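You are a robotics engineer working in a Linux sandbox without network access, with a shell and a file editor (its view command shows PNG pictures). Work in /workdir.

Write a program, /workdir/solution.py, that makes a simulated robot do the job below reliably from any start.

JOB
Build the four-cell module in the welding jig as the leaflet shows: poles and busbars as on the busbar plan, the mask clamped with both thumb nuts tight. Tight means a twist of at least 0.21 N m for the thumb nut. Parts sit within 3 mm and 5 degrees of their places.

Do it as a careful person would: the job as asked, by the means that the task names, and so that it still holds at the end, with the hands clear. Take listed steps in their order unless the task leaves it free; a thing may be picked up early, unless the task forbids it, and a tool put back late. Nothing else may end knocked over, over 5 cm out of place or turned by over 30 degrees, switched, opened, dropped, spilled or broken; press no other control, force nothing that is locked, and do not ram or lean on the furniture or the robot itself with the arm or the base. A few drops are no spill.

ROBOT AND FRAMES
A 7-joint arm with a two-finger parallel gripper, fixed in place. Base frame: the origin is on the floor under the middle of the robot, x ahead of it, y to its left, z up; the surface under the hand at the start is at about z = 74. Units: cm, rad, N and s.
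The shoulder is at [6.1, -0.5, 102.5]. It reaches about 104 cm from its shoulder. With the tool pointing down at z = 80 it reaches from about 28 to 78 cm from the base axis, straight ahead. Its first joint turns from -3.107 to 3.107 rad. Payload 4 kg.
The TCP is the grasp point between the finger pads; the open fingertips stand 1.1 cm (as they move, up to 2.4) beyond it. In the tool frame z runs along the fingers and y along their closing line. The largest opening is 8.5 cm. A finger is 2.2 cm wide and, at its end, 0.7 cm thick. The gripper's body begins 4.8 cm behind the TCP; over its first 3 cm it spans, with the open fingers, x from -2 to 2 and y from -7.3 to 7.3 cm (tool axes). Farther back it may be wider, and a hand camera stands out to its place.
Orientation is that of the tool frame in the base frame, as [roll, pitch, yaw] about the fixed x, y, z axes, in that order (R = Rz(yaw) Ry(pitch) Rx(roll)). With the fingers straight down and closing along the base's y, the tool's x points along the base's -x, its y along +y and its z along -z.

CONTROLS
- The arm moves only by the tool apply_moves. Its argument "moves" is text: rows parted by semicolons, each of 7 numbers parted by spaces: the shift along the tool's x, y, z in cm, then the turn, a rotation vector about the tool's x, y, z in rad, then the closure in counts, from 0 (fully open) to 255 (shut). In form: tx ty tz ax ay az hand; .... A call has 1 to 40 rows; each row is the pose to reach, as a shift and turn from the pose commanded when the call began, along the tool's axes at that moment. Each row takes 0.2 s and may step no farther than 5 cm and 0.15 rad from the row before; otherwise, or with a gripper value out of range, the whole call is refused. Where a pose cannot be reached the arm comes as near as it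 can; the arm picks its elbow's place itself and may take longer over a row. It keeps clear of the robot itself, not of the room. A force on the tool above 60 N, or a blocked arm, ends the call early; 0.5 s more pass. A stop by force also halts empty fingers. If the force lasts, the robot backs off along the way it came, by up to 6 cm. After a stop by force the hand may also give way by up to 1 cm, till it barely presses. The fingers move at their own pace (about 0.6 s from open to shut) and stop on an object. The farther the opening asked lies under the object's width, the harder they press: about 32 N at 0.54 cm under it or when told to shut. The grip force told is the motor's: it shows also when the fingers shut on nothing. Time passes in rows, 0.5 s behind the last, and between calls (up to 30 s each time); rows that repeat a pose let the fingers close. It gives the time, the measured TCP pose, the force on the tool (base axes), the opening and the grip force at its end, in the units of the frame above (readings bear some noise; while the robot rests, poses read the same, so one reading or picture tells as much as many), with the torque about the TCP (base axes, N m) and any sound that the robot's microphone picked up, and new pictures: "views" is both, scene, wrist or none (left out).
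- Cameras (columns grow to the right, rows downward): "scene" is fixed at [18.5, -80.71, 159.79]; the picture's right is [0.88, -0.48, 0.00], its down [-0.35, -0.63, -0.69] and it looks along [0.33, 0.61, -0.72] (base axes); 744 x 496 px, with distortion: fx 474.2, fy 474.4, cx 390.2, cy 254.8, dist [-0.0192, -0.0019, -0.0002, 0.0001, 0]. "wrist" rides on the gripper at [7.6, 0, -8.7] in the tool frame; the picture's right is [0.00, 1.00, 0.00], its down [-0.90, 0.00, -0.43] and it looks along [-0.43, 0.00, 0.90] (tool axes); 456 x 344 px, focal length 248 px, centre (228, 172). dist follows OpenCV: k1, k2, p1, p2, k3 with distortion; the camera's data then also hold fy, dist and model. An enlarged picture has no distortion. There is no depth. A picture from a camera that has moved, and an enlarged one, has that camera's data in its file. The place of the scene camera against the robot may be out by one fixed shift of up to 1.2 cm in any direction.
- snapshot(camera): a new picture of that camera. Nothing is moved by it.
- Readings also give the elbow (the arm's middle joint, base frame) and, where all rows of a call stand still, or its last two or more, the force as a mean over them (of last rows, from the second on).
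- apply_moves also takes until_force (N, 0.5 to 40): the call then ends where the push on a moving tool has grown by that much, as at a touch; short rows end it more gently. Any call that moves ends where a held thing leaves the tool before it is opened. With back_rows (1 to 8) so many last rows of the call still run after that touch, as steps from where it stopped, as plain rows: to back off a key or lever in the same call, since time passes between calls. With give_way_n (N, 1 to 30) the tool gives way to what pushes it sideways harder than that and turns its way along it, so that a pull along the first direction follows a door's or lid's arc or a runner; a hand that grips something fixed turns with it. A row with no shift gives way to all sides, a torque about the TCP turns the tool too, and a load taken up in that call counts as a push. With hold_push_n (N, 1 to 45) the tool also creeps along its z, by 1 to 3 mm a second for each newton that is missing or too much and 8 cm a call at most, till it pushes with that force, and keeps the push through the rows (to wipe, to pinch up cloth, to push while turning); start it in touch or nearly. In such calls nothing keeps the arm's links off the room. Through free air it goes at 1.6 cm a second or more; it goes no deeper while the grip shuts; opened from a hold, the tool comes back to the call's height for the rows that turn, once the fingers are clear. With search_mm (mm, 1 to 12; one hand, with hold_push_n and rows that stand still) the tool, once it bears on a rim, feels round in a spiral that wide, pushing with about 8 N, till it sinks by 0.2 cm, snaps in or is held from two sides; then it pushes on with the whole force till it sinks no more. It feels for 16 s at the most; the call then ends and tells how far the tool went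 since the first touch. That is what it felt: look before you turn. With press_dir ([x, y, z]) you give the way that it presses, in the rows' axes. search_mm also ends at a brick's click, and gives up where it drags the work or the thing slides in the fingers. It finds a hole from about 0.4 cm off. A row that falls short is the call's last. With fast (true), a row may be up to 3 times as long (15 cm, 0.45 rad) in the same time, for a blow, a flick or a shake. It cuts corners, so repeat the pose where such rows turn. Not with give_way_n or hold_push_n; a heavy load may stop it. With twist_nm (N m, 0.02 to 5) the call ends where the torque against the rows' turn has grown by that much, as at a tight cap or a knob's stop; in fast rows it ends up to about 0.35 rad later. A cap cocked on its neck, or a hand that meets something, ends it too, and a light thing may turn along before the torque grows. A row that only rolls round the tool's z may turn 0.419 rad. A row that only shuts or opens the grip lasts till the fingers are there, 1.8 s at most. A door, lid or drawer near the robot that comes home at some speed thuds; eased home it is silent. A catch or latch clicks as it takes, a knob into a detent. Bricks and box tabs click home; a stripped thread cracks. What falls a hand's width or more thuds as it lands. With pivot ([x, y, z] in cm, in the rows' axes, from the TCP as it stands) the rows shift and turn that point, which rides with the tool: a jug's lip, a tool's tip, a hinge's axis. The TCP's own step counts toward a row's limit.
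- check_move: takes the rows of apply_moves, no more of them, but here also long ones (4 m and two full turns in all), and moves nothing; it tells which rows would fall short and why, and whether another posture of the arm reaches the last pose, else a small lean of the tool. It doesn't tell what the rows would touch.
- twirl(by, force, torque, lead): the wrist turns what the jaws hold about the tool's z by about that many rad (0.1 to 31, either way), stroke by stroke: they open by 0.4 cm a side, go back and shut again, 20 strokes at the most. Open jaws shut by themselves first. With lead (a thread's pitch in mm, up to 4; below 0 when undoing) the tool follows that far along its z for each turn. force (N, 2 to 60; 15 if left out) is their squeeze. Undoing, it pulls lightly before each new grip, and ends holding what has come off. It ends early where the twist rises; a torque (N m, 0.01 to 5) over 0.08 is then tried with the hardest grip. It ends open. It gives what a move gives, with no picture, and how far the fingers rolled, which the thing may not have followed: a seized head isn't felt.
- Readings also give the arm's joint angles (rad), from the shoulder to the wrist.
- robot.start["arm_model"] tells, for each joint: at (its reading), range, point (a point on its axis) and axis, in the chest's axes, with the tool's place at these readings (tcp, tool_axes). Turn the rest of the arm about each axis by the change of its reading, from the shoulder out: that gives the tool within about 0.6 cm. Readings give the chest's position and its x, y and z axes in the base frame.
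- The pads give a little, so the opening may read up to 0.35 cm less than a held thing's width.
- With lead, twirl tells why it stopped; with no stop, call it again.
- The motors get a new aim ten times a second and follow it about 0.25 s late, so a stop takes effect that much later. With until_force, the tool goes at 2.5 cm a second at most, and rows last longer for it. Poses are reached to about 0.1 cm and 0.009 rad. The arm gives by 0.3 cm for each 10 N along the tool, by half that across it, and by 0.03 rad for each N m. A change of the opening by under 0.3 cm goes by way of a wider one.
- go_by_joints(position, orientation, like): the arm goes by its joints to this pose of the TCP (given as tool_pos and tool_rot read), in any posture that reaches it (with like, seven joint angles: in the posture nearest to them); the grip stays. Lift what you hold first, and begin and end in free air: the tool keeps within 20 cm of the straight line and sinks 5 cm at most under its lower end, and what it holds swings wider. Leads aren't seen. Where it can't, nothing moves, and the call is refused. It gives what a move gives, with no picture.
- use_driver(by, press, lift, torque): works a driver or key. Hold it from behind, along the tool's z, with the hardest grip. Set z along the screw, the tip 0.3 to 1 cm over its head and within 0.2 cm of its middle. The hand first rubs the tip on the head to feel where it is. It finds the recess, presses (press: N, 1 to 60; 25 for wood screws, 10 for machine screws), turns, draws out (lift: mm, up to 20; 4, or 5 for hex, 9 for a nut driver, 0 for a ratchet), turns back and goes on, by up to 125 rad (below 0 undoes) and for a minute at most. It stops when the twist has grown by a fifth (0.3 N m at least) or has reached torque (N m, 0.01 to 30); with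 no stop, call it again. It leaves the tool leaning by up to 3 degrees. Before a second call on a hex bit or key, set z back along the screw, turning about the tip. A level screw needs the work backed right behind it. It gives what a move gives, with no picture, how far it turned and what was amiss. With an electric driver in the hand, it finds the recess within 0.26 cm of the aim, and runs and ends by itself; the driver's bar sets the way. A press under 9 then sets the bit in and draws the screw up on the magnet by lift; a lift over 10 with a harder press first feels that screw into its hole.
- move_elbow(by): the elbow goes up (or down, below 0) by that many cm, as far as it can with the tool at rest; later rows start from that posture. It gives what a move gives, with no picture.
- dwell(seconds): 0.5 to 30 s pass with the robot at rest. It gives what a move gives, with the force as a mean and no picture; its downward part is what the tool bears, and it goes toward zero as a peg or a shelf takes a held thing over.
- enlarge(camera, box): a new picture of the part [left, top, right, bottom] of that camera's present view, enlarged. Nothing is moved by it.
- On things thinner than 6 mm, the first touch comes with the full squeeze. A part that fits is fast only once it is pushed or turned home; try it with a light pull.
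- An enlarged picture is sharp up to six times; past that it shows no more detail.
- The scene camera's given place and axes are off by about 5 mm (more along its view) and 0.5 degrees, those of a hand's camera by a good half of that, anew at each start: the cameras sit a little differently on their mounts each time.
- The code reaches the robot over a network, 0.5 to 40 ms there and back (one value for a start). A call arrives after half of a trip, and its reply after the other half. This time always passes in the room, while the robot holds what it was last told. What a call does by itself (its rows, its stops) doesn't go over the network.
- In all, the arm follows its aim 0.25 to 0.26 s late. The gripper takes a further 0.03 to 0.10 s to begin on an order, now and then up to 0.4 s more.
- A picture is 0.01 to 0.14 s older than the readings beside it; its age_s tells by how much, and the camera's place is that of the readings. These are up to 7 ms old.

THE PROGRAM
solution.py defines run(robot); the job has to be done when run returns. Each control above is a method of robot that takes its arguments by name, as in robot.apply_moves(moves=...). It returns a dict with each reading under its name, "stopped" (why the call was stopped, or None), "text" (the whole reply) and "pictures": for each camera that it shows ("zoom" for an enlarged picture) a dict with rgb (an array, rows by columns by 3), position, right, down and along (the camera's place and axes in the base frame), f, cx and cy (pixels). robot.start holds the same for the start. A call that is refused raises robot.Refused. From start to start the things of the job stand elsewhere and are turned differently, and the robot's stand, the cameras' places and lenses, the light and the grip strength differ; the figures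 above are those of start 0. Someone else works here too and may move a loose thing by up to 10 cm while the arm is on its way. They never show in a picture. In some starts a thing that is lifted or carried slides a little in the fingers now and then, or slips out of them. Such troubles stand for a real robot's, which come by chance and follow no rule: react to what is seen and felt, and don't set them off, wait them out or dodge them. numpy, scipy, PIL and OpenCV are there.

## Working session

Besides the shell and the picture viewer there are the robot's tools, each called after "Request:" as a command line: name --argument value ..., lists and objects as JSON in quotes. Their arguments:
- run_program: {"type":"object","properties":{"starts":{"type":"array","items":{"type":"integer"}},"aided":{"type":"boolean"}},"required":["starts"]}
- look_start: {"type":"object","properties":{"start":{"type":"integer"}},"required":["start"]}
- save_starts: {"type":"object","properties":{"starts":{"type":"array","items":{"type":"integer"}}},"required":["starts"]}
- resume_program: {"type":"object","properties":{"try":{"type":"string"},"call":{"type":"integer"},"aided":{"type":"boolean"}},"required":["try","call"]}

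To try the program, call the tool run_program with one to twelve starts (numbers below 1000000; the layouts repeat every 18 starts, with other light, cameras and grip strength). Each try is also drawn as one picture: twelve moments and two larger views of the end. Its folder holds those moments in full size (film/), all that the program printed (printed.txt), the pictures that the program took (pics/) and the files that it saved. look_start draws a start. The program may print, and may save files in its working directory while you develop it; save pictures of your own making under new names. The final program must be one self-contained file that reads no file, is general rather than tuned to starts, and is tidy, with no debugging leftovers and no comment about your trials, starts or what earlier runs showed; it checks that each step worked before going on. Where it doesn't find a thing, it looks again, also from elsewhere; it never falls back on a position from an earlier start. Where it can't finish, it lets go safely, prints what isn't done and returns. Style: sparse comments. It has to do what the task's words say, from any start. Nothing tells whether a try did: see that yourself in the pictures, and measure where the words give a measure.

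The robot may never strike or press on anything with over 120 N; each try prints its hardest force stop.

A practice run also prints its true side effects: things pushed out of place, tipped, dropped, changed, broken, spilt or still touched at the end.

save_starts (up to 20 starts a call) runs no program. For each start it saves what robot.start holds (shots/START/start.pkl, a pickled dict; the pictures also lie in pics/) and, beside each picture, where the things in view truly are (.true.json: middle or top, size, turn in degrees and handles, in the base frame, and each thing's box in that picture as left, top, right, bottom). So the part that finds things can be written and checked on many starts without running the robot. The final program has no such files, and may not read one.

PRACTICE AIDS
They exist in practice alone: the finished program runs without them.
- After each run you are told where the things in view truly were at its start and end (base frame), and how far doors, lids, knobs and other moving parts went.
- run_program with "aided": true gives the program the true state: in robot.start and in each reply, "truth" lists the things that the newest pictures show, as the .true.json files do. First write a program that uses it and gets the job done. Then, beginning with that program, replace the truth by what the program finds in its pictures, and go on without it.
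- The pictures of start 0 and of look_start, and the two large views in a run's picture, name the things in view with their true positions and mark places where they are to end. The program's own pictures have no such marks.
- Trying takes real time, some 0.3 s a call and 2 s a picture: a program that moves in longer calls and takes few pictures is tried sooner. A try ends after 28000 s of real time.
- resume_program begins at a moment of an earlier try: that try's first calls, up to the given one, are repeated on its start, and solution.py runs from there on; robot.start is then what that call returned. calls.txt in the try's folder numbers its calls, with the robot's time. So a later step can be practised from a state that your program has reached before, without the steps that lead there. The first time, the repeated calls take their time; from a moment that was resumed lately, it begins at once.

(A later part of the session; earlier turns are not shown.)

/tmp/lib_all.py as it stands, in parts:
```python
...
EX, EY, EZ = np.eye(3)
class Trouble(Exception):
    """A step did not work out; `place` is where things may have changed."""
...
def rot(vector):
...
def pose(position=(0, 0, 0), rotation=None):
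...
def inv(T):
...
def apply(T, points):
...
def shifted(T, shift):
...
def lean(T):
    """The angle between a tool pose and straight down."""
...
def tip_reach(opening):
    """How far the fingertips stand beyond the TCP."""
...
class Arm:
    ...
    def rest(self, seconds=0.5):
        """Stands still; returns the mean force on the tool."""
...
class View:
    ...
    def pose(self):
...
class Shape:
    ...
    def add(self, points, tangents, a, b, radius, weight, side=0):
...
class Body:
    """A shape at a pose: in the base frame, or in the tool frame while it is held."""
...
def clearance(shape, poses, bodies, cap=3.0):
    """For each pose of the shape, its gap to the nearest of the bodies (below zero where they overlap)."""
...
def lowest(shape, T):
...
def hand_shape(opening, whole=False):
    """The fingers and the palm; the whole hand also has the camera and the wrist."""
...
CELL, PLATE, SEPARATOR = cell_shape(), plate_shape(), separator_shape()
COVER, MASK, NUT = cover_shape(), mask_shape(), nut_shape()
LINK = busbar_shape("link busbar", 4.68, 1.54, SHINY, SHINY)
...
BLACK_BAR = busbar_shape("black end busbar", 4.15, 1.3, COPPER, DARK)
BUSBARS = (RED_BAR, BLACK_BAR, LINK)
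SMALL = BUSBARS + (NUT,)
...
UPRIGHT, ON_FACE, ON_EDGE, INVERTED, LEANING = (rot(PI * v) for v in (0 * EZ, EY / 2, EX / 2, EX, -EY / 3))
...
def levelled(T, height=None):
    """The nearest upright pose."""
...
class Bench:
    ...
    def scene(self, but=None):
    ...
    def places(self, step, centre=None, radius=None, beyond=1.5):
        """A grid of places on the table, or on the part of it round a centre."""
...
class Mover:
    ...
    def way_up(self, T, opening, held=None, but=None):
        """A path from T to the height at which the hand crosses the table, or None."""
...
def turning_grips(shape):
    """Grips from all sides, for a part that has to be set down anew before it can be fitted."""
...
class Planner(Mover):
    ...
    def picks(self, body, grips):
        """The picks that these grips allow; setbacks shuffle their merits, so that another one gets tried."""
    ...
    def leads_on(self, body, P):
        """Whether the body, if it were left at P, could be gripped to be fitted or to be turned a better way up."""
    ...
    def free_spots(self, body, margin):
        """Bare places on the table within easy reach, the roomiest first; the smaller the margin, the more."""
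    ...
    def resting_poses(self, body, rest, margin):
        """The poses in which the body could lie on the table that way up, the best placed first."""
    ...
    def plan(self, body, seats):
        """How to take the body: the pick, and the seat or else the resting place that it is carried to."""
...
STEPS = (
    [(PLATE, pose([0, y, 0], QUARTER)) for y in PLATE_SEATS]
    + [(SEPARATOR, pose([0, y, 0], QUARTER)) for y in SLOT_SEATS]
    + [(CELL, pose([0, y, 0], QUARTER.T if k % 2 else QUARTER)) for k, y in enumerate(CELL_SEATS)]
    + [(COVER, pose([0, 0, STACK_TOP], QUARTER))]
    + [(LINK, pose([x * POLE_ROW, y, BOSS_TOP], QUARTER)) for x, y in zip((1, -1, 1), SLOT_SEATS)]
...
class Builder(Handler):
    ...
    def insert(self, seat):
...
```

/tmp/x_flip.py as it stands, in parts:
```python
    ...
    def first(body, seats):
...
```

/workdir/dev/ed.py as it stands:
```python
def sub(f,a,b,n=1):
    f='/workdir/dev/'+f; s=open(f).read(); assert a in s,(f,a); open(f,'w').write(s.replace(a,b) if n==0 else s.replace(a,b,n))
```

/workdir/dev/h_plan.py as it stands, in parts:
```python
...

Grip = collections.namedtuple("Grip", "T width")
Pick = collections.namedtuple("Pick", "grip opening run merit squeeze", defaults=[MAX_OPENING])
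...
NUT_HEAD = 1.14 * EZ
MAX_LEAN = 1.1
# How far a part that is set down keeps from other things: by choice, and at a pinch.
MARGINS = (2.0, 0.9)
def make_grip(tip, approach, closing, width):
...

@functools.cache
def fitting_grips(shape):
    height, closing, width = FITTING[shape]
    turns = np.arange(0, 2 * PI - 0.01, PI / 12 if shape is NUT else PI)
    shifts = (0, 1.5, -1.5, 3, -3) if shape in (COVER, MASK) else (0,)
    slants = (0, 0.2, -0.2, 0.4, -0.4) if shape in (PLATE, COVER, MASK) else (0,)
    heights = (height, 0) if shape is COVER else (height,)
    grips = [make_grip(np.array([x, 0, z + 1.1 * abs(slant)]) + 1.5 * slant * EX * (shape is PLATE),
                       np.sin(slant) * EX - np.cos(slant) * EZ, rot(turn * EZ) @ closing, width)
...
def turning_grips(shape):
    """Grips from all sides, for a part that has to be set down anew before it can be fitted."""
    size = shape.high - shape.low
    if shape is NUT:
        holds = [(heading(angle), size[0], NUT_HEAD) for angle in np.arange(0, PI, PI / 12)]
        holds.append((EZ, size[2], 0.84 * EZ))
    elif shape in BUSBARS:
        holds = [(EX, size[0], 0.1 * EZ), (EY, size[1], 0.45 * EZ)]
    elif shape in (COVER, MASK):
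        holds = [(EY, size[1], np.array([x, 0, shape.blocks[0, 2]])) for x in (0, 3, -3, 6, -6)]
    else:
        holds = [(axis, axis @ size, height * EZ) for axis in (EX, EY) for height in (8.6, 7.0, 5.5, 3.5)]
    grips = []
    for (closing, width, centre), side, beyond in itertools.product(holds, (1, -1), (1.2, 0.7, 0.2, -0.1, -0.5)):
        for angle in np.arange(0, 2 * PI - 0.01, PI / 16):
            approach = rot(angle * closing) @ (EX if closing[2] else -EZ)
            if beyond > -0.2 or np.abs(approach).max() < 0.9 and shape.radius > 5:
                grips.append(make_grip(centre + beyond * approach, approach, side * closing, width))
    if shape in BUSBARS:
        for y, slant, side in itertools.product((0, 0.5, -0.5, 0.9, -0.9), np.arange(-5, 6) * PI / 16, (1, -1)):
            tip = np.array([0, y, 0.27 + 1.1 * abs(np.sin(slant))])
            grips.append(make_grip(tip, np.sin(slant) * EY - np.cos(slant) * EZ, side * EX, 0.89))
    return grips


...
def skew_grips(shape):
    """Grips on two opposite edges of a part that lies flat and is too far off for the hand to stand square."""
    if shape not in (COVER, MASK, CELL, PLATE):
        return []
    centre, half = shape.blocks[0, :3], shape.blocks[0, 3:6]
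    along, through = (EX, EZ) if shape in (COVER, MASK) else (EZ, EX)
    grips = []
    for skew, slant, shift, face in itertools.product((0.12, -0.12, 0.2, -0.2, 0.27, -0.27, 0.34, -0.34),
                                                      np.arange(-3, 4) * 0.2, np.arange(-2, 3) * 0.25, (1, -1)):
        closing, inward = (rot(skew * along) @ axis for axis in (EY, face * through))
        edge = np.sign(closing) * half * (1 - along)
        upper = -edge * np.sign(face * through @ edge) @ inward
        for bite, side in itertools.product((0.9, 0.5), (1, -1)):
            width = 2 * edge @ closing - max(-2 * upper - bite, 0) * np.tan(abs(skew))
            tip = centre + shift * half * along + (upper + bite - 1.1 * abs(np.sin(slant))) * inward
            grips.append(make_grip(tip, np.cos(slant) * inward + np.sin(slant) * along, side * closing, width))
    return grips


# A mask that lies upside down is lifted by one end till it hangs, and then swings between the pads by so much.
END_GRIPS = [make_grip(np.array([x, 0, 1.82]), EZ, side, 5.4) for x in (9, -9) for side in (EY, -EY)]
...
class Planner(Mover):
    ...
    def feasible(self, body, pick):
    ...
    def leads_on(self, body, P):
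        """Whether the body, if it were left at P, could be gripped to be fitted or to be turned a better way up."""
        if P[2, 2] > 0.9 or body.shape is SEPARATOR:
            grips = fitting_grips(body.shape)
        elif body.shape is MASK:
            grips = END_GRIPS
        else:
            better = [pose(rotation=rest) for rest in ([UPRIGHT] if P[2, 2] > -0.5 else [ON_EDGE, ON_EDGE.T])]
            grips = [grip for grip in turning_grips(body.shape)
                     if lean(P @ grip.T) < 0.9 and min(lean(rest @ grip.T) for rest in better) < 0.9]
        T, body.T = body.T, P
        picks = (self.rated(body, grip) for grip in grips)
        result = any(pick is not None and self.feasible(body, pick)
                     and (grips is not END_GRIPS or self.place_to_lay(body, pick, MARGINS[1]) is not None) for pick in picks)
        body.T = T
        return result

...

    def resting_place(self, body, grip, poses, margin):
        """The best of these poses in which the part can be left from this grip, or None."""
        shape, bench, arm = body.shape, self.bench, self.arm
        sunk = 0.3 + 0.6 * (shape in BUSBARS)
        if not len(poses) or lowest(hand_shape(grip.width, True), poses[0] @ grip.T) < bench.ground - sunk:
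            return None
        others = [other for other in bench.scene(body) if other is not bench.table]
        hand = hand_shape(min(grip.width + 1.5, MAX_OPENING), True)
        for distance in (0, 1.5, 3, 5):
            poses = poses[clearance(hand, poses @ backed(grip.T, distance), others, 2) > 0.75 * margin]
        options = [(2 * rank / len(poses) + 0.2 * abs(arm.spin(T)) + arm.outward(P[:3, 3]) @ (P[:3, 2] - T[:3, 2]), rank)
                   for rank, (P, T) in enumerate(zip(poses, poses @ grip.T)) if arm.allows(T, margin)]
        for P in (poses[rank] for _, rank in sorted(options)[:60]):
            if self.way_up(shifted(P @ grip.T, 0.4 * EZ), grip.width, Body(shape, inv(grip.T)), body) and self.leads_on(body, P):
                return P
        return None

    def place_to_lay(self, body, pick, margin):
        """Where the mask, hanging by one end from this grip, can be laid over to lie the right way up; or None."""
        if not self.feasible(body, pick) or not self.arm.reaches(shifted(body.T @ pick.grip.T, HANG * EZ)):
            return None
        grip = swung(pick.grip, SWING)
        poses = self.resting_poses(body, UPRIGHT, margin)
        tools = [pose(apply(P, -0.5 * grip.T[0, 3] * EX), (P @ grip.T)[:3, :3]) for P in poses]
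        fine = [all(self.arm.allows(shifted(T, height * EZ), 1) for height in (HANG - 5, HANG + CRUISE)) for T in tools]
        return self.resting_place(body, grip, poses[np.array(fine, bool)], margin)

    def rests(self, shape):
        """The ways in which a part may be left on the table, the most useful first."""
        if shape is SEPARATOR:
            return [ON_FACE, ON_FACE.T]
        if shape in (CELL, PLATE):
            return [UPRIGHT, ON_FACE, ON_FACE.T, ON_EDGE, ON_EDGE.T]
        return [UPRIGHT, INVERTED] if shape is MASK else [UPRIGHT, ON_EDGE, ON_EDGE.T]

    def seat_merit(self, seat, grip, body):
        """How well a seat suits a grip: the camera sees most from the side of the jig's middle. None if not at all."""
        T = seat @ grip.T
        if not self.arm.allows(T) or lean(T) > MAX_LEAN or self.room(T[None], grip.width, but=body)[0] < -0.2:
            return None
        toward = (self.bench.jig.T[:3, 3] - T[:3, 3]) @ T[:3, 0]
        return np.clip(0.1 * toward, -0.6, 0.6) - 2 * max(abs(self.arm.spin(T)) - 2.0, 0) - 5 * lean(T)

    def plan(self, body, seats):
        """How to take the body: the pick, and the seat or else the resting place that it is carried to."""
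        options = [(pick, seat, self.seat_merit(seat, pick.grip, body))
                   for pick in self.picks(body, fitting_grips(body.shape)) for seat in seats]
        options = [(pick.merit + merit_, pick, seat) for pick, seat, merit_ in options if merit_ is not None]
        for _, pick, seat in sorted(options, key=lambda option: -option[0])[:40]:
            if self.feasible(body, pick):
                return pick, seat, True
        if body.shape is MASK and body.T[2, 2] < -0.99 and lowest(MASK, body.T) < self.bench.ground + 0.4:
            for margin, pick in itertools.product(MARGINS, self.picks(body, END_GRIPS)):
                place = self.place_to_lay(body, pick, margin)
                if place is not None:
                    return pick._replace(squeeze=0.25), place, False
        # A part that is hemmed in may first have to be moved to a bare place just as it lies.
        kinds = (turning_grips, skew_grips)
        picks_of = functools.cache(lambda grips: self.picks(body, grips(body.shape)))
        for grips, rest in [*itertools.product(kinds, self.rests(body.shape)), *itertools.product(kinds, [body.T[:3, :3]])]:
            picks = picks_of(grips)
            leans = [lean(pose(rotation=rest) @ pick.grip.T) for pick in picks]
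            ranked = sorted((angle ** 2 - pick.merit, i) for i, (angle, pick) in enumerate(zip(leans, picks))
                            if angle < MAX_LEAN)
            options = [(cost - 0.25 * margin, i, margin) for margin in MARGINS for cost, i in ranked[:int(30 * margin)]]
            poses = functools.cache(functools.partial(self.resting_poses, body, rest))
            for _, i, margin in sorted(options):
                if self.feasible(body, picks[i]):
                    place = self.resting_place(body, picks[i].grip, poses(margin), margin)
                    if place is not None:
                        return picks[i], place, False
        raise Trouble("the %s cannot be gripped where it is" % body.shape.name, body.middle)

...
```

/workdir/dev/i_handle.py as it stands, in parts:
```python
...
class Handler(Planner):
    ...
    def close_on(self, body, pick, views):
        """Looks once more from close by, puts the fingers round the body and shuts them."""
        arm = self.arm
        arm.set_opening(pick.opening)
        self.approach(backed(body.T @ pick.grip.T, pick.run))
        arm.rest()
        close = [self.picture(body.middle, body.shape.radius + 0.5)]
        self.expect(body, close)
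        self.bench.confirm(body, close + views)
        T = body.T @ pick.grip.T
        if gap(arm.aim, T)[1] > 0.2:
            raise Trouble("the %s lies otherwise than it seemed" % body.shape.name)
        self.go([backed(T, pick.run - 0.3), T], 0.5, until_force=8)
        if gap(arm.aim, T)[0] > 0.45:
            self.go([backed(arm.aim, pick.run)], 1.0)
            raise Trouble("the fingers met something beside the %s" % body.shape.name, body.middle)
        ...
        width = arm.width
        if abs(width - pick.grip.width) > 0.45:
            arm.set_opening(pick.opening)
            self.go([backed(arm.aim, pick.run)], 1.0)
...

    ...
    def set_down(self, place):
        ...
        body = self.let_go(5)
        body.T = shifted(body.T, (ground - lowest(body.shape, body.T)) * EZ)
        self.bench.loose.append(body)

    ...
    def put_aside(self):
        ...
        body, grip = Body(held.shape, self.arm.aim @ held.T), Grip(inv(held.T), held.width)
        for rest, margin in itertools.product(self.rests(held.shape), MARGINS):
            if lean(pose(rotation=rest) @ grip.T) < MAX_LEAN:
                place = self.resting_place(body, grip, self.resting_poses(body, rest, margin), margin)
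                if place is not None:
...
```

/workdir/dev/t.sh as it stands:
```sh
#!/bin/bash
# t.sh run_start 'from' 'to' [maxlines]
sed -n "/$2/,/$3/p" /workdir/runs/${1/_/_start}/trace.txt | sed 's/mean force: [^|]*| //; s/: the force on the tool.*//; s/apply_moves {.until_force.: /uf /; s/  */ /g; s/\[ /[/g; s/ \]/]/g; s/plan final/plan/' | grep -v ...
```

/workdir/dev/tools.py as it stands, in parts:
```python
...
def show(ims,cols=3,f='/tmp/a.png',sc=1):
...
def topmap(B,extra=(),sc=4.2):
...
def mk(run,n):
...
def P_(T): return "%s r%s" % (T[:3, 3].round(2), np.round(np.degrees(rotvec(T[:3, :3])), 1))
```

View /tmp/a.png

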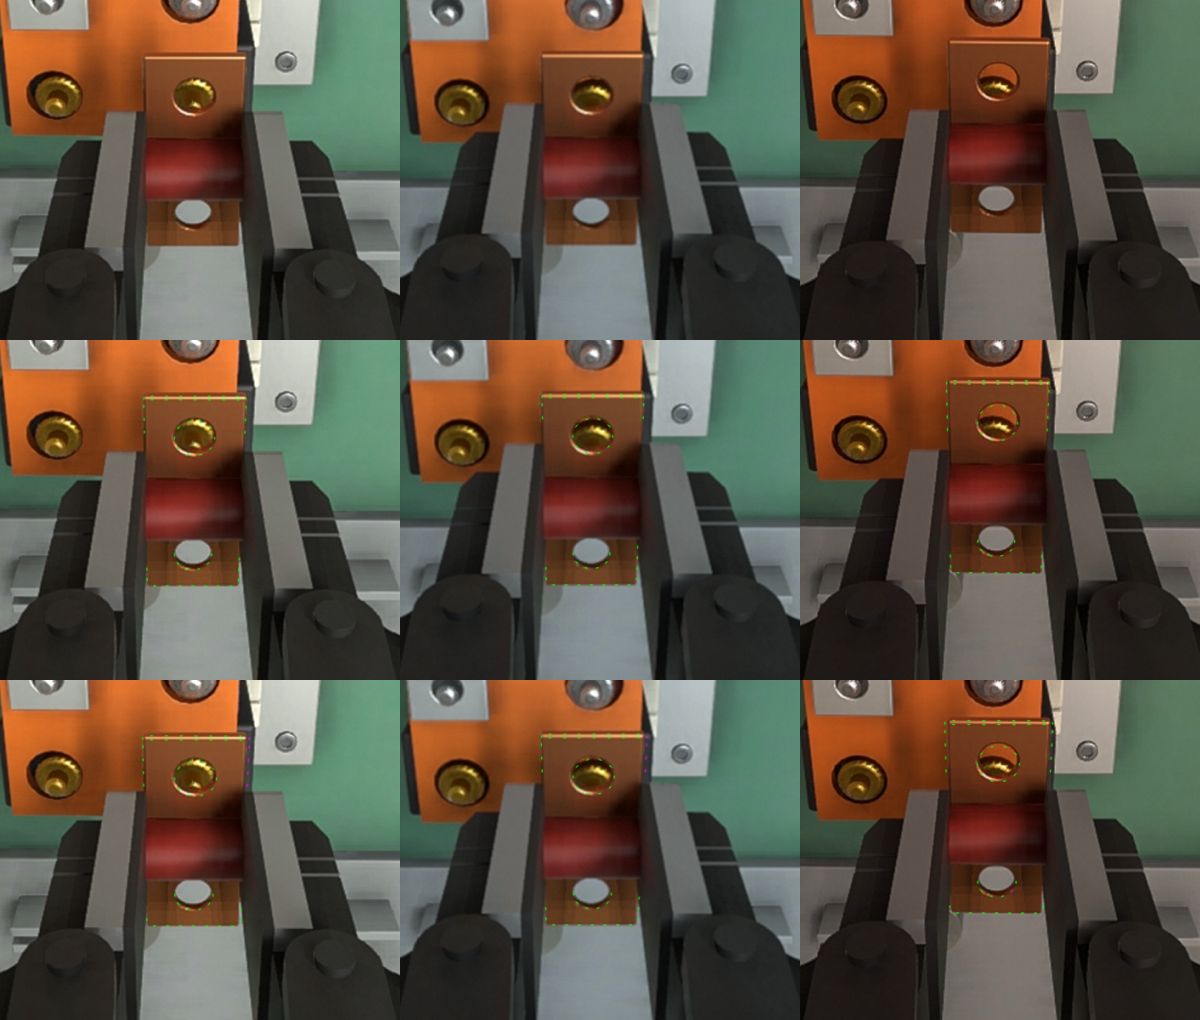

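```bash
cd /workdir/dev; export OMP_NUM_THREADS=1; cat > /tmp/q21.py <<'EOF'
import sys,time,re,glob,os; sys.path.insert(0,'/workdir/dev')
from tools import *
m=mk('025_start86',636); b=[b for b in m.bench.loose if b.shape is BLACK_BAR][0]
seats=m.seats(*STEPS[14])
R=m.resting_poses(b,b.T[:3,:3],2.0); print(len(R),P_(R[0]))
for P in R[:16:3]:
  b.T=P; print('leads',m.leads_on(b,P))
  try:
    for i in range(5):
        t=time.time(); p,g,f=m.plan(b,seats); print('  ',p.grip.width,'%.2f %.2f'%(lean(b.T@p.grip.T),lean(g@p.grip.T)),P_(g),f,'%.1f'%(time.time()-t)); b.T=g
        if f: break
  except Trouble as e: print(e)
EOF
python /tmp/q21.py
```

```text
128 [58.65  7.71 75.19] r[144.3  77.7 -37. ]
leads False
the black end busbar cannot be gripped where it is
leads False
the black end busbar cannot be gripped where it is
leads False
the black end busbar cannot be gripped where it is
leads False
the black end busbar cannot be gripped where it is
leads False
the black end busbar cannot be gripped where it is
leads False
the black end busbar cannot be gripped where it is
```

```bash
cd /workdir/dev; export OMP_NUM_THREADS=1; python - <<'EOF'
from ed import sub
sub('h_plan.py','''        return [UPRIGHT, INVERTED] if shape is MASK else [UPRIGHT, ON_EDGE, ON_EDGE.T]
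''','''        if shape in BUSBARS:
            # Left aslant on one end, a busbar settles flat.
            return [rot(slant * EY) for slant in (0, 0.6, -0.6, 1.0, -1.0)] + [ON_EDGE, ON_EDGE.T]
        return [UPRIGHT, INVERTED] if shape is MASK else [UPRIGHT, ON_EDGE, ON_EDGE.T]

    def settled(self, shape, P):
        """The pose that a part takes when it is let go at P, just above the table."""
        P = levelled(P) if shape in BUSBARS and P[2, 2] > 0.4 else P
        return shifted(P, (self.bench.ground - lowest(shape, P)) * EZ)
''')
sub('h_plan.py','''        if P[2, 2] > 0.9 or body.shape is SEPARATOR:
''','''        P = self.settled(body.shape, P)
        if P[2, 2] > 0.9 or body.shape is SEPARATOR:
''')
sub('h_plan.py','''            better = [pose(rotation=rest) for rest in ([UPRIGHT] if P[2, 2] > -0.5 else [ON_EDGE, ON_EDGE.T])]
''','''            better = [pose(rotation=rest) for rest in self.rests(body.shape) if rest[2, 2] > P[2, 2] + 0.05]
''')
sub('i_handle.py','''        body.T = shifted(body.T, (ground - lowest(body.shape, body.T)) * EZ)
''','''        body.T = self.settled(body.shape, body.T)
''')
EOF
python /tmp/q21.py; python /tmp/q19.py;  W=200 ./t.sh 025_100 'STEP 14' 'STEP 15' 200 | grep -E "confirm black|hold|TROUBLE|plan|seek" | uniq -f2| head -50
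```

```text
128 [58.65  7.71 75.19] r[144.3  77.7 -37. ]
leads False
   1.8 0.10 0.10 [58.56  7.75 75.19] r[123.4 101.9 -32. ] False 0.9
   1.8 0.69 0.96 [58.5   7.04 75.73] r[-44.7  44.7  81.7] False 0.8
   1.8 1.00 0.00 [44.41 -6.96 86.58] r[ -0.    0.1 -90. ] True 0.0
leads False
   1.8 0.69 0.96 [58.5   7.04 75.73] r[-44.7  44.7  81.7] False 0.6
   1.8 1.00 0.00 [44.41 -6.96 86.58] r[ -0.    0.1 -90. ] True 0.0
leads False
   1.8 0.10 0.10 [58.63  7.28 75.19] r[-143.2   76.    34.9] False 0.3
   1.8 0.69 0.96 [58.5   7.96 75.73] r[ 44.7  44.7 -81.7] False 0.8
   1.8 1.00 0.00 [44.41 -6.96 86.58] r[ -0.    0.1 -90. ] True 0.0
leads True
   1.8 0.69 0.96 [58.5   7.04 75.73] r[-44.7  44.7  81.7] False 0.7
   1.8 1.00 0.00 [44.41 -6.96 86.58] r[ -0.    0.1 -90. ] True 0.0
leads False
   1.8 0.10 0.10 [58.56  7.75 75.19] r[123.4 101.9 -32. ] False 0.9
   1.8 0.69 0.96 [58.5   7.04 75.73] r[-44.7  44.7  81.7] False 0.8
   1.8 1.00 0.00 [44.41 -6.96 86.58] r[ -0.    0.1 -90. ] True 0.0
leads False
   1.8 0.10 0.10 [58.56  7.75 75.19] r[123.4 101.9 -32. ] False 0.8
   1.8 0.69 0.96 [58.5   7.04 75.73] r[-44.7  44.7  81.7] False 0.8
   1.8 1.00 0.00 [44.41 -6.96 86.58] r[ -0.    0.1 -90. ] True 0.0
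1.8 0.69 0.96 [58.5   7.04 75.73] r[-44.7  44.7  81.7] False 0.37997984886169434
1.8 1.00 0.00 [44.41 -6.96 86.58] r[ -0.    0.1 -90. ] True 0.02214336395263672
 883.4 #566 plan False open 6.4/4.2 run 3.0 lean 0.20/0.20 spin 0.89 merit 2.10 to [47.29 -15.01 74.91] r[22.9 114.9 114.9]
 888.9 #569 confirm black end busbar True [46.75 -35.79 75.71] r[66.1 -74. -74.] 0.79
 888.9 #569 plan False open 6.4/4.2 run 3.0 lean 0.20/0.20 spin 0.88 merit 2.11 to [47.29 -15.01 74.91] r[22.9 114.9 114.9]
 893.8 #573 confirm black end busbar True [46.76 -35.78 75.71] r[66.2 -73.9 -73.9] 0.82
 893.8 #573 confirm black end busbar True [46.75 -35.78 75.71] r[66.2 -73.9 -73.9] 0.83
 905.5 #579 hold [0.12 -0.01 1.61] pitch -75.8 0.80 jig [-13.64 -9.12 3.64] up [22.1 52.79] yaw 157.3 w 4.2 F [-0.9 0.5 0.1]
 913.0 #583 plan False open 3.1/0.9 run 1.2 lean 0.78/0.79 spin -2.62 merit -0.52 to [47.5 -14.5 74.01] r[0. 0. 0.]
 918.7 #586 confirm black end busbar True [47.32 -15.06 74.91] r[23. 114.8 114.8] 0.70
 918.7 #586 plan False open 3.1/0.9 run 1.2 lean 0.79/0.79 spin -2.62 merit -0.51 to [47.5 -14.5 74.01] r[0. 0. 0.]
 925.0 #590 confirm black end busbar True [47.33 -15.04 74.91] r[23.2 114.7 114.7] 0.61
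 925.0 #590 confirm black end busbar True [47.33 -15.05 74.91] r[23.2 114.7 114.7] 0.69
 930.4 #594 TROUBLE take the grip on the black end busbar is 0.0 cm wide
 949.8 #611 confirm black end busbar True [47.31 -15.09 74.91] r[23.1 114.8 114.8] 0.62
 949.8 #611 plan False open 3.1/0.9 run 1.2 lean 0.79/0.79 spin -2.62 merit -1.07 to [47.5 -14.5 74.01] r[0. 0. 0.]
 962.2 #614 confirm black end busbar True [47.3 -15.07 74.91] r[23.1 114.8 114.8] 0.70
 962.2 #614 plan False open 3.1/0.9 run 1.2 lean 0.79/0.79 spin -2.62 merit -1.00 to [47.5 -14.5 74.01] r[0. 0. 0.]
 968.7 #618 confirm black end busbar True [47.33 -15.04 74.91] r[23.2 114.7 114.7] 0.61
 968.7 #618 confirm black end busbar True [47.33 -15.06 74.91] r[23.2 114.7 114.7] 0.65
 973.8 #622 TROUBLE take the grip on the black end busbar is 0.0 cm wide
 993.3 #639 confirm black end busbar True [47.33 -15.09 74.91] r[23.1 114.8 114.8] 0.63
 993.3 #639 plan False open 2.4/0.9 run 1.5 lean 0.79/0.79 spin -2.63 merit -1.48 to [47.5 -14.5 74.01] r[0. 0. 0.]
1005.9 #642 confirm black end busbar True [47.29 -15.05 74.91] r[23. 114.8 114.8] 0.70
1005.9 #642 plan False open 3.1/0.9 run 1.2 lean 0.79/0.79 spin -2.62 merit -1.73 to [47.5 -14.5 74.01] r[0. 0. 0.]
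1012.4 #646 confirm black end busbar True [47.32 -15.03 74.91] r[23.2 114.7 114.7] 0.61
1012.4 #646 confirm black end busbar True [47.31 -15.05 74.91] r[23.1 114.8 114.8] 0.67
1017.5 #650 TROUBLE take the grip on the black end busbar is 0.0 cm wide
1036.9 #667 confirm black end busbar True [47.31 -15.07 74.91] r[23.2 114.7 114.7] 0.61
1036.9 #667 plan False open 2.4/0.9 run 1.5 lean 0.79/0.79 spin -2.63 merit -1.97 to [47.5 -14.5 74.01] r[0. 0. 0.]
1048.6 #670 confirm black end busbar True [47.29 -15.06 74.91] r[23. 114.8 114.8] 0.70
1048.6 #670 plan False open 3.1/0.9 run 1.5 lean 0.79/0.79 spin -2.63 merit -2.01 to [47.5 -14.5 74.01] r[0. 0. 0.]
1054.8 #674 confirm black end busbar True [47.33 -15.03 74.91] r[23.2 114.7 114.7] 0.57
1054.8 #674 confirm black end busbar True [47.32 -15.05 74.91] r[23.2 114.7 114.7] 0.63
1060.5 #678 TROUBLE take the grip on the black end busbar is 0.0 cm wide
1079.8 #695 confirm black end busbar True [47.2 -15.3 74.91] r[24.5 113.9 113.9] 0.61
1079.8 #695 plan False open 6.4/4.2 run 3.0 lean 0.20/0.20 spin 1.08 merit 2.82 to [47.29 -15.01 74.91] r[22.9 114.9 114.9]
1086.8 #698 confirm black end busbar True [47.21 -15.29 74.91] r[24.6 113.8 113.8] 0.62
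1086.8 #698 plan False open 6.4/4.2 run 3.0 lean 0.20/0.20 spin 1.08 merit 2.82 to [47.29 -15.01 74.91] r[22.9 114.9 114.9]
1092.8 #702 confirm black end busbar True [47.27 -15.18 74.91] r[24.8 113.7 113.7] 0.58
1092.8 #702 confirm black end busbar True [47.23 -15.27 74.91] r[25.4 113.3 113.3] 0.59
1102.1 #708 hold [-0.05 -0.01 1.56] pitch 83.2 0.76 jig [-13.74 -8.95 3.64] up [22.15 52.65] yaw 157.2 w 4.2 F [-0.1 -0.6 0.2]
1109.8 #712 plan False open 6.4/4.2 run 2.4 lean 0.59/0.98 spin 0.62 merit 0.70 to [43.1 -7.7 74.01] r[0. 0. -22.5]
1114.6 #715 confirm black end busbar True [47.4 -14.88 74.91] r[21.6 115.7 115.7] 0.63
1114.6 #715 plan False open 6.4/4.2 run 2.4 lean 0.59/0.98 spin 0.62 merit 1.22 to [43.1 -7.7 74.01] r[0. 0. -22.5]
1119.9 #719 confirm black end busbar True [47.37 -14.92 74.91] r[21.7 115.6 115.6] 0.70
1119.9 #719 confirm black end busbar True [47.38 -14.9 74.91] r[22. 115.5 115.5] 0.67
1133.6 #725 hold [-0.19 -0.01 2.43] pitch 59.8 0.84 jig [-17.88 -1.67 2.52] up [-1.27 -3.23] yaw -22.7 w 4.17 F [0.7 -0.4 -0.7]
1141.0 #729 plan True open 4.0/1.8 run 2.2 lean 0.00/0.00 spin -0.20 merit 1.50 to [59.38 -11.94 86.61] r[0. -0. 90.1]
1147.2 #732 confirm black end busbar True [43.04 -7.77 74.01] r[0. -0. -22.8] 0.70
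1147.2 #732 plan True open 4.0/1.8 run 2.2 lean 0.00/0.00 spin -0.19 merit 1.50 to [59.38 -11.94 86.61] r[0. -0. 90.1]
1151.8 #736 confirm black end busbar True [43.04 -7.76 74.01] r[0. -0. -22.6] 0.80
```

```bash
cd /workdir/dev; export OMP_NUM_THREADS=1; cat > /tmp/q22.py <<'EOF'
import sys,time,re,glob,os; sys.path.insert(0,'/workdir/dev')
from tools import *
m=mk('025_start100',587); b=[b for b in m.bench.loose if b.shape is BLACK_BAR][0]; print(P_(b.T),m.bench.ground)
P=m.picks(b,turning_grips(b.shape)); print(len(P))
for p in P:
  if lean(p.grip.T)<1.3: print(p.grip.width,apply(p.grip.T,tip_reach(p.grip.width)*EZ),p.grip.T[:3,2],'merit %.2f lean %.2f/%.2f'%(p.merit,lean(b.T@p.grip.T),lean(p.grip.T)),'sunk %.2f'%lowest(hand_shape(p.grip.width,True),p.grip.T))
EOF
python /tmp/q22.py; grep -h -B3 -A3 "0.0 cm wide" ../runs/025_start75/trace.txt | cut -c1-200
```

```text
[ 47.33 -15.01  74.91] r[ 23.  114.8 114.8] 74.01146902933142
41
4.15 [ 0.    -0.185  0.023] [ 0.    -0.924 -0.383] merit 1.67 lean 0.39/1.18 sunk -5.03
4.15 [ 0.    -0.166 -0.011] [ 0.    -0.831 -0.556] merit 1.06 lean 0.59/0.98 sunk -2.36
4.15 [0.    0.092 0.138] [ 0.    -0.924 -0.383] merit 1.52 lean 0.39/1.18 sunk -4.92
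4.15 [0.    0.083 0.156] [ 0.    -0.831 -0.556] merit 0.94 lean 0.59/0.98 sunk -2.19
4.15 [ 0.    -0.185  0.023] [ 0.    -0.924 -0.383] merit 1.82 lean 0.39/1.18 sunk -1.13
4.15 [0.    0.092 0.138] [ 0.    -0.924 -0.383] merit 1.67 lean 0.39/1.18 sunk -1.02
0.89 [0.    0.    1.185] [-0.    -0.831 -0.556] merit 0.85 lean 0.59/0.98 sunk -1.04
0.89 [0.    0.5   1.185] [-0.    -0.831 -0.556] merit 0.92 lean 0.59/0.98 sunk -1.04
0.89 [0.    0.9   1.185] [-0.    -0.831 -0.556] merit 0.78 lean 0.59/0.98 sunk -1.04
0.89 [0.    0.9   1.048] [-0.    -0.707 -0.707] merit -0.52 lean 0.78/0.79 sunk 0.27
 701.0 #459   plan final False open 6.9/4.7 run 2.0 lean 0.16/0.00 spin 0.64 merit 1.66 to [ 68.5  -16.05  74.87] r[-90.  -0.  -0.]
 706.0 #463   confirm link busbar True [ 49.69 -38.26  75.73] r[-79.1  82.4 -60.2] 0.46
 706.0 #463   confirm link busbar False [ 49.69 -38.26  75.73] r[-79.1  82.4 -60.2] 0.46
 712.5 #467   TROUBLE take the grip on the link busbar is 0.0 cm wide
 712.5 #467  recover 
 712.5 #467   look_again 
 731.9 #484    confirm mask True [ 61.56 -46.56  74.77] r[ -0.  -0. -90.] 0.71
```

```bash
cd /workdir/dev; export OMP_NUM_THREADS=1; python - <<'EOF'
from ed import sub
sub('h_plan.py','''            grips.append(make_grip(tip, np.sin(slant) * EY - np.cos(slant) * EZ, side * EX, 0.89))
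''','''            if y * np.sign(slant) > 1.1 * abs(np.sin(slant)) - 0.75:
                grips.append(make_grip(tip, np.sin(slant) * EY - np.cos(slant) * EZ, side * EX, 0.89))
''')
sub('h_plan.py','''# A mask that lies upside down''','''def can_leave(shape, grip, rest, most=MAX_LEAN):
    """Whether a part in this grip can be left on the table that way up, with the hand leaning by no more than most."""
    P, fall = pose(rotation=rest), 0.9 if shape in BUSBARS else 0.3
    return lean(P @ grip.T) < most and lowest(hand_shape(grip.width, True), P @ grip.T) > lowest(shape, P) - fall


# A mask that lies upside down''')
sub('h_plan.py','''            better = [pose(rotation=rest) for rest in self.rests(body.shape) if rest[2, 2] > P[2, 2] + 0.05]
            grips = [grip for grip in turning_grips(body.shape)
                     if lean(P @ grip.T) < 0.9 and min(lean(rest @ grip.T) for rest in better) < 0.9]
''','''            better = [rest for rest in self.rests(body.shape) if rest[2, 2] > P[2, 2] + 0.05]
            grips = [grip for grip in turning_grips(body.shape)
                     if lean(P @ grip.T) < 0.9 and any(can_leave(body.shape, grip, rest, 0.9) for rest in better)]
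''')
sub('h_plan.py','''        sunk = 0.3 + 0.6 * (shape in BUSBARS)
        if not len(poses) or lowest(hand_shape(grip.width, True), poses[0] @ grip.T) < bench.ground - sunk:
            return None
''','''        if not len(poses):
            return None
''')
sub('h_plan.py','''            leans = [lean(pose(rotation=rest) @ pick.grip.T) for pick in picks]
            ranked = sorted((angle ** 2 - pick.merit, i) for i, (angle, pick) in enumerate(zip(leans, picks))
                            if angle < MAX_LEAN)
''','''            ranked = sorted((lean(pose(rotation=rest) @ pick.grip.T) ** 2 - pick.merit, i) for i, pick in enumerate(picks)
                            if can_leave(body.shape, pick.grip, rest))
''')
sub('i_handle.py','if lean(pose(rotation=rest) @ grip.T) < MAX_LEAN:','if can_leave(held.shape, grip, rest):')
EOF
cat > /tmp/q23.py <<'EOF'
# random tumbled poses: can a chain of plans reach the seat?
import sys,time,re,glob,os; sys.path.insert(0,'/workdir/dev')
from tools import *
rng=np.random.default_rng(int(sys.argv[1]))
m=mk('025_start86',591)
m.bench.loose=[b for b in m.bench.loose if b.shape is not BLACK_BAR]
cases=[(BLACK_BAR,14,ON_EDGE,'edge'),(BLACK_BAR,14,rot(2.65*EY),'inv'),(LINK,12,rot(2.7*EY),'inv'),(LINK,12,UPRIGHT,'up'),(NUT,16,INVERTED,'inv'),(NUT,16,ON_EDGE,'edge'),(NUT,16,rot(.88*EX),'rolled')]
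for shape,step,R,name in cases:
    res=[]
    for k in range(14):
        while True:
            p=m.bench.places(1.0,beyond=-3); p=p[rng.integers(len(p))]
            if not 28<np.linalg.norm(p-[6,0])<72 or p[1]>25: continue
            T=pose([*p,m.bench.ground],rot(rng.uniform(0,7)*EZ)@R); T[2,3]+=m.bench.ground-lowest(shape,T)
            if np.abs(apply(inv(m.bench.tray.T),T[:3,3])[:2]).max()<11: T[2,3]+=.8
            if clearance(shape,T,m.bench.scene()[1:])[0]>-0.05: break
        b=Body(shape,T); m.bench.loose.append(b); seats=m.seats(*STEPS[step]); t=time.time()
        try:
            for i in range(5):
                pk,g,f=m.plan(b,seats); b.T=m.settled(shape,g)
                if f: break
            res.append(str(i+1) if f else 'loop')
        except Trouble as e: res.append('X%d%s'%(i,p.round(0)))
        m.bench.loose.remove(b)
    print(shape.name,name,' '.join(res),flush=True)
print(m.bench.jig.T[:2,3],m.bench.tray.T[:2,3])
EOF
time python /tmp/q23.py 0
```

```text
black end busbar edge X0[44. 15.] 2 3 3 3 X0[37.  5.] 3 3 3 2 2 3 3 2
black end busbar inv 3 3 X0[ 28. -19.] 2 3 2 3 3 3 3 3 3 2 2
link busbar inv X0[64. 18.] X0[ 63. -29.] X0[65. -6.] X0[ 44. -57.] X0[ 68. -25.] X0[ 56. -50.] X0[ 26. -31.] 2 X0[58.  6.] X0[67. -5.] 2 X0[ 34. -39.] X0[ 48. -58.] 2
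link busbar up 1 1 1 2 1 1 2 2 1 1 1 2 1 2
Still running in the background as job /tmp/bash_jobs.1000/3c003a2f2666 (pid 4044).
```

```bash
kill -- -$(cat /tmp/bash_jobs.1000/3c003a2f2666/pid); cd /workdir/dev; export OMP_NUM_THREADS=1; python - <<'EOF'
from ed import sub
sub('h_plan.py','''        holds = [(EX, size[0], 0.1 * EZ), (EY, size[1], 0.45 * EZ)]
''','''        holds = [(EX, size[0], 0.1 * EZ), (EY, size[1], 0.45 * EZ)]
        holds += [(EY, size[1], np.array([x, 0, 0.1])) for x in (0.6, -0.6)]
''')
EOF
sed -i "s/res.append(str(i+1) if f else 'loop')/res.append((str(i+1) if f else 'loop')+'(%.0f)'%(time.time()-t))/; s/res.append('X%d%s'%(i,p.round(0)))/res.append('X%d%s(%.0f)'%(i,p.round(0),time.time()-t))/; s/^for shape,step,R,name in cases:/for shape,step,R,name in [cases[int(c)] for c in sys.argv[2]]:/; s/range(14)/range(int(sys.argv[3]))/" /tmp/q23.py
(timeout 400 python /tmp/q23.py 0 456 8 > /tmp/o2.txt &) ; timeout 400 python -m cProfile -s cumtime /tmp/q23.py 0 02 8 | head -30 | cut -c1-200; cat /tmp/o2.txt
```

```text
black end busbar edge X0[44. 15.](0) 2(0) 3(1) 3(1) 3(1) X0[37.  5.](0) 3(1) 3(1)
```

```bash
cd /workdir/dev; export OMP_NUM_THREADS=1; sed -i '1a import faulthandler; faulthandler.dump_traceback_later(int(__import__("os").environ.get("TO",1000)),exit=True)' /tmp/q23.py; TO=25 python /tmp/q23.py 0 4 8 2>&1 | cut -c1-150
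```

```text
Timeout (0:00:25)!
Thread 0x00007fdae2f39780 (most recent call first):
  File "/tmp/lib_all.py", line 51 in inv
  File "/tmp/lib_all.py", line 442 in clearance
  File "/tmp/lib_all.py", line 1390 in room
  File "/tmp/lib_all.py", line 1702 in rated
  File "/tmp/lib_all.py", line 1749 in <genexpr>
  File "/tmp/lib_all.py", line 1751 in <genexpr>
  File "/tmp/lib_all.py", line 1750 in leads_on
  File "/tmp/lib_all.py", line 1796 in resting_place
  File "/tmp/lib_all.py", line 1858 in plan
  File "/tmp/q23.py", line 21 in <module>
```

```bash
cd /workdir/dev; export OMP_NUM_THREADS=1; cat > /tmp/q24.py <<'EOF'
import sys,time,re,glob,os; sys.path.insert(0,'/workdir/dev')
from tools import *
m=mk('025_start86',591)
m.bench.loose=[b for b in m.bench.loose if b.shape is not BLACK_BAR]
for shape,rest in ((NUT,ON_EDGE),(LINK,ON_EDGE),(LINK,rot(1.0*EY)),(LINK,rot(2.7*EY))):
  b=Body(shape,pose([60,-20,75]))
  R=m.resting_poses(b,rest,2.0); print(len(R),m.free_spots(b,2.0)[:,:2].tolist())
  t=time.time(); print([int(m.leads_on(b,P)) for P in R[:32]],time.time()-t)
show([topmap(m.bench)],1)
EOF
timeout 100 python /tmp/q24.py
```

```text
128 [[58.5, 7.5], [61.5, -16.5], [55.5, -10.5], [67.5, -22.5], [61.5, 16.5], [61.5, -34.5], [61.5, 25.5], [64.5, 34.5]]
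[1, 1, 1, 0, 0, 0, 0, 1, 1, 1, 1, 0, 0, 0, 0, 1, 1, 0, 0, 0, 0, 0, 0, 1, 1, 1, 0, 0, 0, 1, 1, 1] 1.4790723323822021
128 [[58.5, 7.5], [61.5, -16.5], [55.5, -10.5], [67.5, -22.5], [61.5, 16.5], [61.5, -34.5], [61.5, 25.5], [64.5, 34.5]]
[1, 1, 0, 0, 0, 0, 0, 1, 1, 1, 0, 0, 0, 0, 0, 0, 1, 0, 0, 0, 0, 0, 0, 1, 1, 1, 0, 0, 0, 0, 1, 1] 0.7130069732666016
128 [[58.5, 7.5], [61.5, -16.5], [55.5, -10.5], [67.5, -22.5], [61.5, 16.5], [61.5, -34.5], [61.5, 25.5], [64.5, 34.5]]
[1, 1, 1, 1, 1, 1, 1, 1, 1, 1, 1, 1, 1, 1, 1, 1, 1, 1, 1, 1, 1, 1, 1, 1, 1, 1, 1, 1, 1, 1, 1, 1] 0.747783899307251
126 [[58.5, 7.5], [61.5, -16.5], [55.5, -10.5], [67.5, -22.5], [61.5, 16.5], [61.5, -34.5], [61.5, 25.5], [64.5, 34.5]]
[0, 0, 0, 0, 0, 0, 0, 0, 0, 0, 0, 0, 0, 0, 0, 0, 0, 0, 0, 0, 0, 0, 0, 0, 0, 0, 0, 0, 0, 0, 0, 0] 1.1849117279052734
```

View /tmp/a.png

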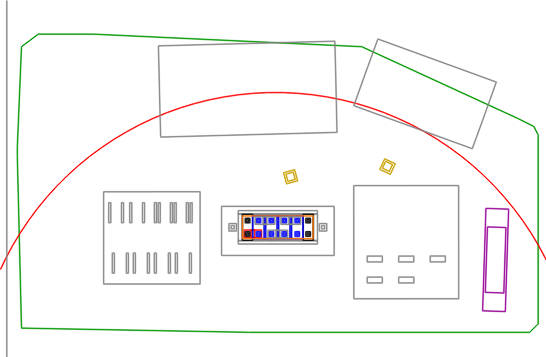

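```bash
cd /workdir/dev; export OMP_NUM_THREADS=1; python - <<'EOF'
from ed import sub
import re
s=open('h_plan.py').read()
a=s.index('    def rests(self, shape):'); b=s.index('    def settled(self')
s=s[:a]+s[b:]
open('h_plan.py','w').write(s)
sub('h_plan.py','''def can_leave(shape''','''def rests(shape):
    """The ways in which a part may be left on the table, the most useful first."""
    if shape is SEPARATOR:
        return [ON_FACE, ON_FACE.T]
    if shape in (CELL, PLATE):
        return [UPRIGHT, ON_FACE, ON_FACE.T, ON_EDGE, ON_EDGE.T]
    if shape in BUSBARS:
        # Left aslant on one end, a busbar settles flat.
        return [rot(slant * EY) for slant in (0, 0.6, -0.6, 1.0, -1.0)] + [ON_EDGE, ON_EDGE.T]
    return [UPRIGHT, INVERTED] if shape is MASK else [UPRIGHT, ON_EDGE, ON_EDGE.T]


def can_leave(shape''')
sub('h_plan.py','''# A mask that lies upside down''','''@functools.cache
def righting_grips(shape, upness):
    """The grips in which a part can be left more nearly upright than it is."""
    better = [rest for rest in rests(shape) if rest[2, 2] > upness + 0.05]
    return [grip for grip in turning_grips(shape) if any(can_leave(shape, grip, rest, EASY_LEAN) for rest in better)]


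# A mask that lies upside down''')
sub('h_plan.py','MAX_LEAN = 1.1\n','MAX_LEAN, EASY_LEAN = 1.1, 1.0\n')
sub('h_plan.py','''            better = [rest for rest in self.rests(body.shape) if rest[2, 2] > P[2, 2] + 0.05]
            grips = [grip for grip in turning_grips(body.shape)
                     if lean(P @ grip.T) < 0.9 and any(can_leave(body.shape, grip, rest, 0.9) for rest in better)]
''','''            grips = [grip for grip in righting_grips(body.shape, round(P[2, 2], 1)) if lean(P @ grip.T) < EASY_LEAN]
''')
sub('h_plan.py','''    def resting_place(self, body, grip, poses, margin):
        """The best of these poses in which the part can be left from this grip, or None."""
''','''    def resting_place(self, body, grip, poses, margin, dead_ends):
        """The best of these poses in which the part can be left from this grip, or None.

        Poses that lead nowhere are noted in the set dead_ends; with None for it, any pose will do.
        """
''')
sub('h_plan.py','''            if self.way_up(shifted(P @ grip.T, 0.4 * EZ), grip.width, Body(shape, inv(grip.T)), body) and self.leads_on(body, P):
                return P
''','''            if P.tobytes() not in (dead_ends or ()) and self.way_up(shifted(P @ grip.T, 0.4 * EZ), grip.width, held, body):
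                if dead_ends is None or self.leads_on(body, P):
                    return P
                dead_ends.add(P.tobytes())
''')
sub('h_plan.py','''        shape, bench, arm = body.shape, self.bench, self.arm
        if not len(poses):''','''        bench, arm, held = self.bench, self.arm, Body(body.shape, inv(grip.T))
        if not len(poses):''')
sub('h_plan.py','poses[np.array(fine, bool)], margin)','poses[np.array(fine, bool)], margin, set())')
s=open('h_plan.py').read()
a=s.index('        # A part that is hemmed in'); b=s.index('        raise Trouble("the %s cannot be gripped where')
s=s[:a]+'''        # Failing a direct way, it is left any better way up, or moved to a bare place just as it lies.
        better = [rest for rest in rests(body.shape) if rest[2, 2] > body.T[2, 2] + 0.3]
        picks = functools.cache(lambda grips: self.picks(body, grips(body.shape)))
        for ways, choosy in ((rests(body.shape), True), (better, False), ([body.T[:3, :3]], True)):
            for grips, rest in itertools.product((turning_grips, skew_grips), ways):
                found = self.shift(body, picks(grips), rest, set() if choosy else None)
                if found:
                    return *found, False
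'''+s[b:]
s=s.replace('''    def seat_merit(''','''    def shift(self, body, picks, rest, dead_ends):
        """The best of the picks in which the body can be left that way up, and the place for it; or None."""
        ranked = sorted((lean(pose(rotation=rest) @ pick.grip.T) ** 2 - pick.merit, i) for i, pick in enumerate(picks)
                        if can_leave(body.shape, pick.grip, rest))
        options = [(cost - 0.25 * margin, i, margin) for margin in MARGINS for cost, i in ranked[:int(30 * margin)]]
        poses = functools.cache(functools.partial(self.resting_poses, body, rest))
        for _, i, margin in sorted(options):
            if self.feasible(body, picks[i]):
                place = self.resting_place(body, picks[i].grip, poses(margin), margin, dead_ends)
                if place is not None:
                    return picks[i], place
        return None

    def seat_merit(''')
open('h_plan.py','w').write(s)
sub('i_handle.py','self.rests(held.shape)','rests(held.shape)')
sub('i_handle.py','self.resting_poses(body, rest, margin), margin)','self.resting_poses(body, rest, margin), margin, set())')
EOF
grep -n "self.rests" *.py; (TO=200 python /tmp/q23.py 0 456 8 > /tmp/o2.txt 2>&1 &) ; TO=200 python /tmp/q23.py 0 021 8 | head -30 | cut -c1-200; sleep 20; cat /tmp/o2.txt
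```

```text
black end busbar edge X0[44. 15.](0) 2(1) 3(1) 3(1) 3(1) X0[37.  5.](0) 3(1) 3(1)
link busbar inv 3(3) X0[35.  9.](0) 3(3) 2(2) 3(4) X0[ 34. -11.](0) 3(3) 3(4)
black end busbar inv 2(0) 2(2) 3(3) 2(1) 3(3) 3(4) 3(3) 3(4)
[45.997 -1.03 ] [ 42.456 -31.602]
thumb nut inv 4(10) 3(6) 3(5) 3(5) 4(10) 4(8) 3(7) 4(9)
```

```bash
cd /workdir/dev; export OMP_NUM_THREADS=1; cat /tmp/o2.txt | cut -c1-200; python - <<'EOF'
from ed import sub
sub('h_plan.py','Grip = collections.namedtuple("Grip", "T width")','Grip = collections.namedtuple("Grip", "T width rough", defaults=[False])')
sub('h_plan.py','''        holds = [(EX, size[0], 0.1 * EZ), (EY, size[1], 0.45 * EZ)]
''','''        holds = [(EX, size[0], 0.1 * EZ), (EY, size[1], 0.45 * EZ), (EZ, size[2], 0.55 * EZ)]
''')
sub('h_plan.py','''def rests(shape):''','''@functools.cache
def rough_grips(shape):
    """Grips at any angle round a small part, which turns as the fingers shut on it."""
    grips = []
    for (_, closing, approach), beyond in itertools.product(Rotation.random(2500, 0).as_matrix(), (0.9, 0.5, 0.2)):
        width = 2.9 if shape is NUT else np.ptp(shape.corners @ closing)
        grips.append(make_grip(shape.middle + beyond * approach, approach, closing, width)._replace(rough=True))
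    return grips


def rests(shape):''')
sub('h_plan.py','''            for grips, rest in itertools.product((turning_grips, skew_grips), ways):
''','''            for grips, rest in itertools.product((turning_grips, rough_grips if body.shape in SMALL else skew_grips), ways):
''')
sub('h_plan.py','''    if shape not in (COVER, MASK, CELL, PLATE):
        return []
''','''    if shape is SEPARATOR:
        return []
''')
sub('i_handle.py','''        if abs(width - pick.grip.width) > 0.45:
''','''        if not (0.1 if pick.grip.rough else pick.grip.width - 0.45) <= width <= pick.grip.width + 0.45:
''')
EOF
python -c "
import scipy; print(scipy.__version__)
from scipy.spatial.transform import Rotation
print(Rotation.random(2,0).as_matrix()[0])"; sed -n '/def plan/,/raise Trouble/p' h_plan.py
```

```text
thumb nut inv 4(10) 3(6) 3(5) 3(5) 4(10) 4(8) 3(7) 4(9)
thumb nut edge 2(3) 2(2) 2(3) 3(6) 3(5) 2(2) 2(3) 2(3)
thumb nut rolled 2(3) 1(0) 1(0) 2(2) 2(3) 2(3) X0[ 46. -57.](0) 2(2)
[45.997 -1.03 ] [ 42.456 -31.602]
1.16.1
[[ 0.75829879 -0.32153556  0.56709596]
 [ 0.62673815  0.12018753 -0.76990535]
 [ 0.17939408  0.93923897  0.29265666]]
    def plan(self, body, seats):
        """How to take the body: the pick, and the seat or else the resting place that it is carried to."""
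        options = [(pick, seat, self.seat_merit(seat, pick.grip, body))
                   for pick in self.picks(body, fitting_grips(body.shape)) for seat in seats]
        options = [(pick.merit + merit_, pick, seat) for pick, seat, merit_ in options if merit_ is not None]
        for _, pick, seat in sorted(options, key=lambda option: -option[0])[:40]:
            if self.feasible(body, pick):
                return pick, seat, True
        if body.shape is MASK and body.T[2, 2] < -0.99 and lowest(MASK, body.T) < self.bench.ground + 0.4:
            for margin, pick in itertools.product(MARGINS, self.picks(body, END_GRIPS)):
                place = self.place_to_lay(body, pick, margin)
                if place is not None:
                    return pick._replace(squeeze=0.25), place, False
        # Failing a direct way, it is left any better way up, or moved to a bare place just as it lies.
        better = [rest for rest in rests(body.shape) if rest[2, 2] > body.T[2, 2] + 0.3]
        picks = functools.cache(lambda grips: self.picks(body, grips(body.shape)))
        for ways, choosy in ((rests(body.shape), True), (better, False), ([body.T[:3, :3]], True)):
            for grips, rest in itertools.product((turning_grips, rough_grips if body.shape in SMALL else skew_grips), ways):
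                found = self.shift(body, picks(grips), rest, set() if choosy else None)
                if found:
                    return *found, False
        raise Trouble("the %s cannot be gripped where it is" % body.shape.name, body.middle)
```

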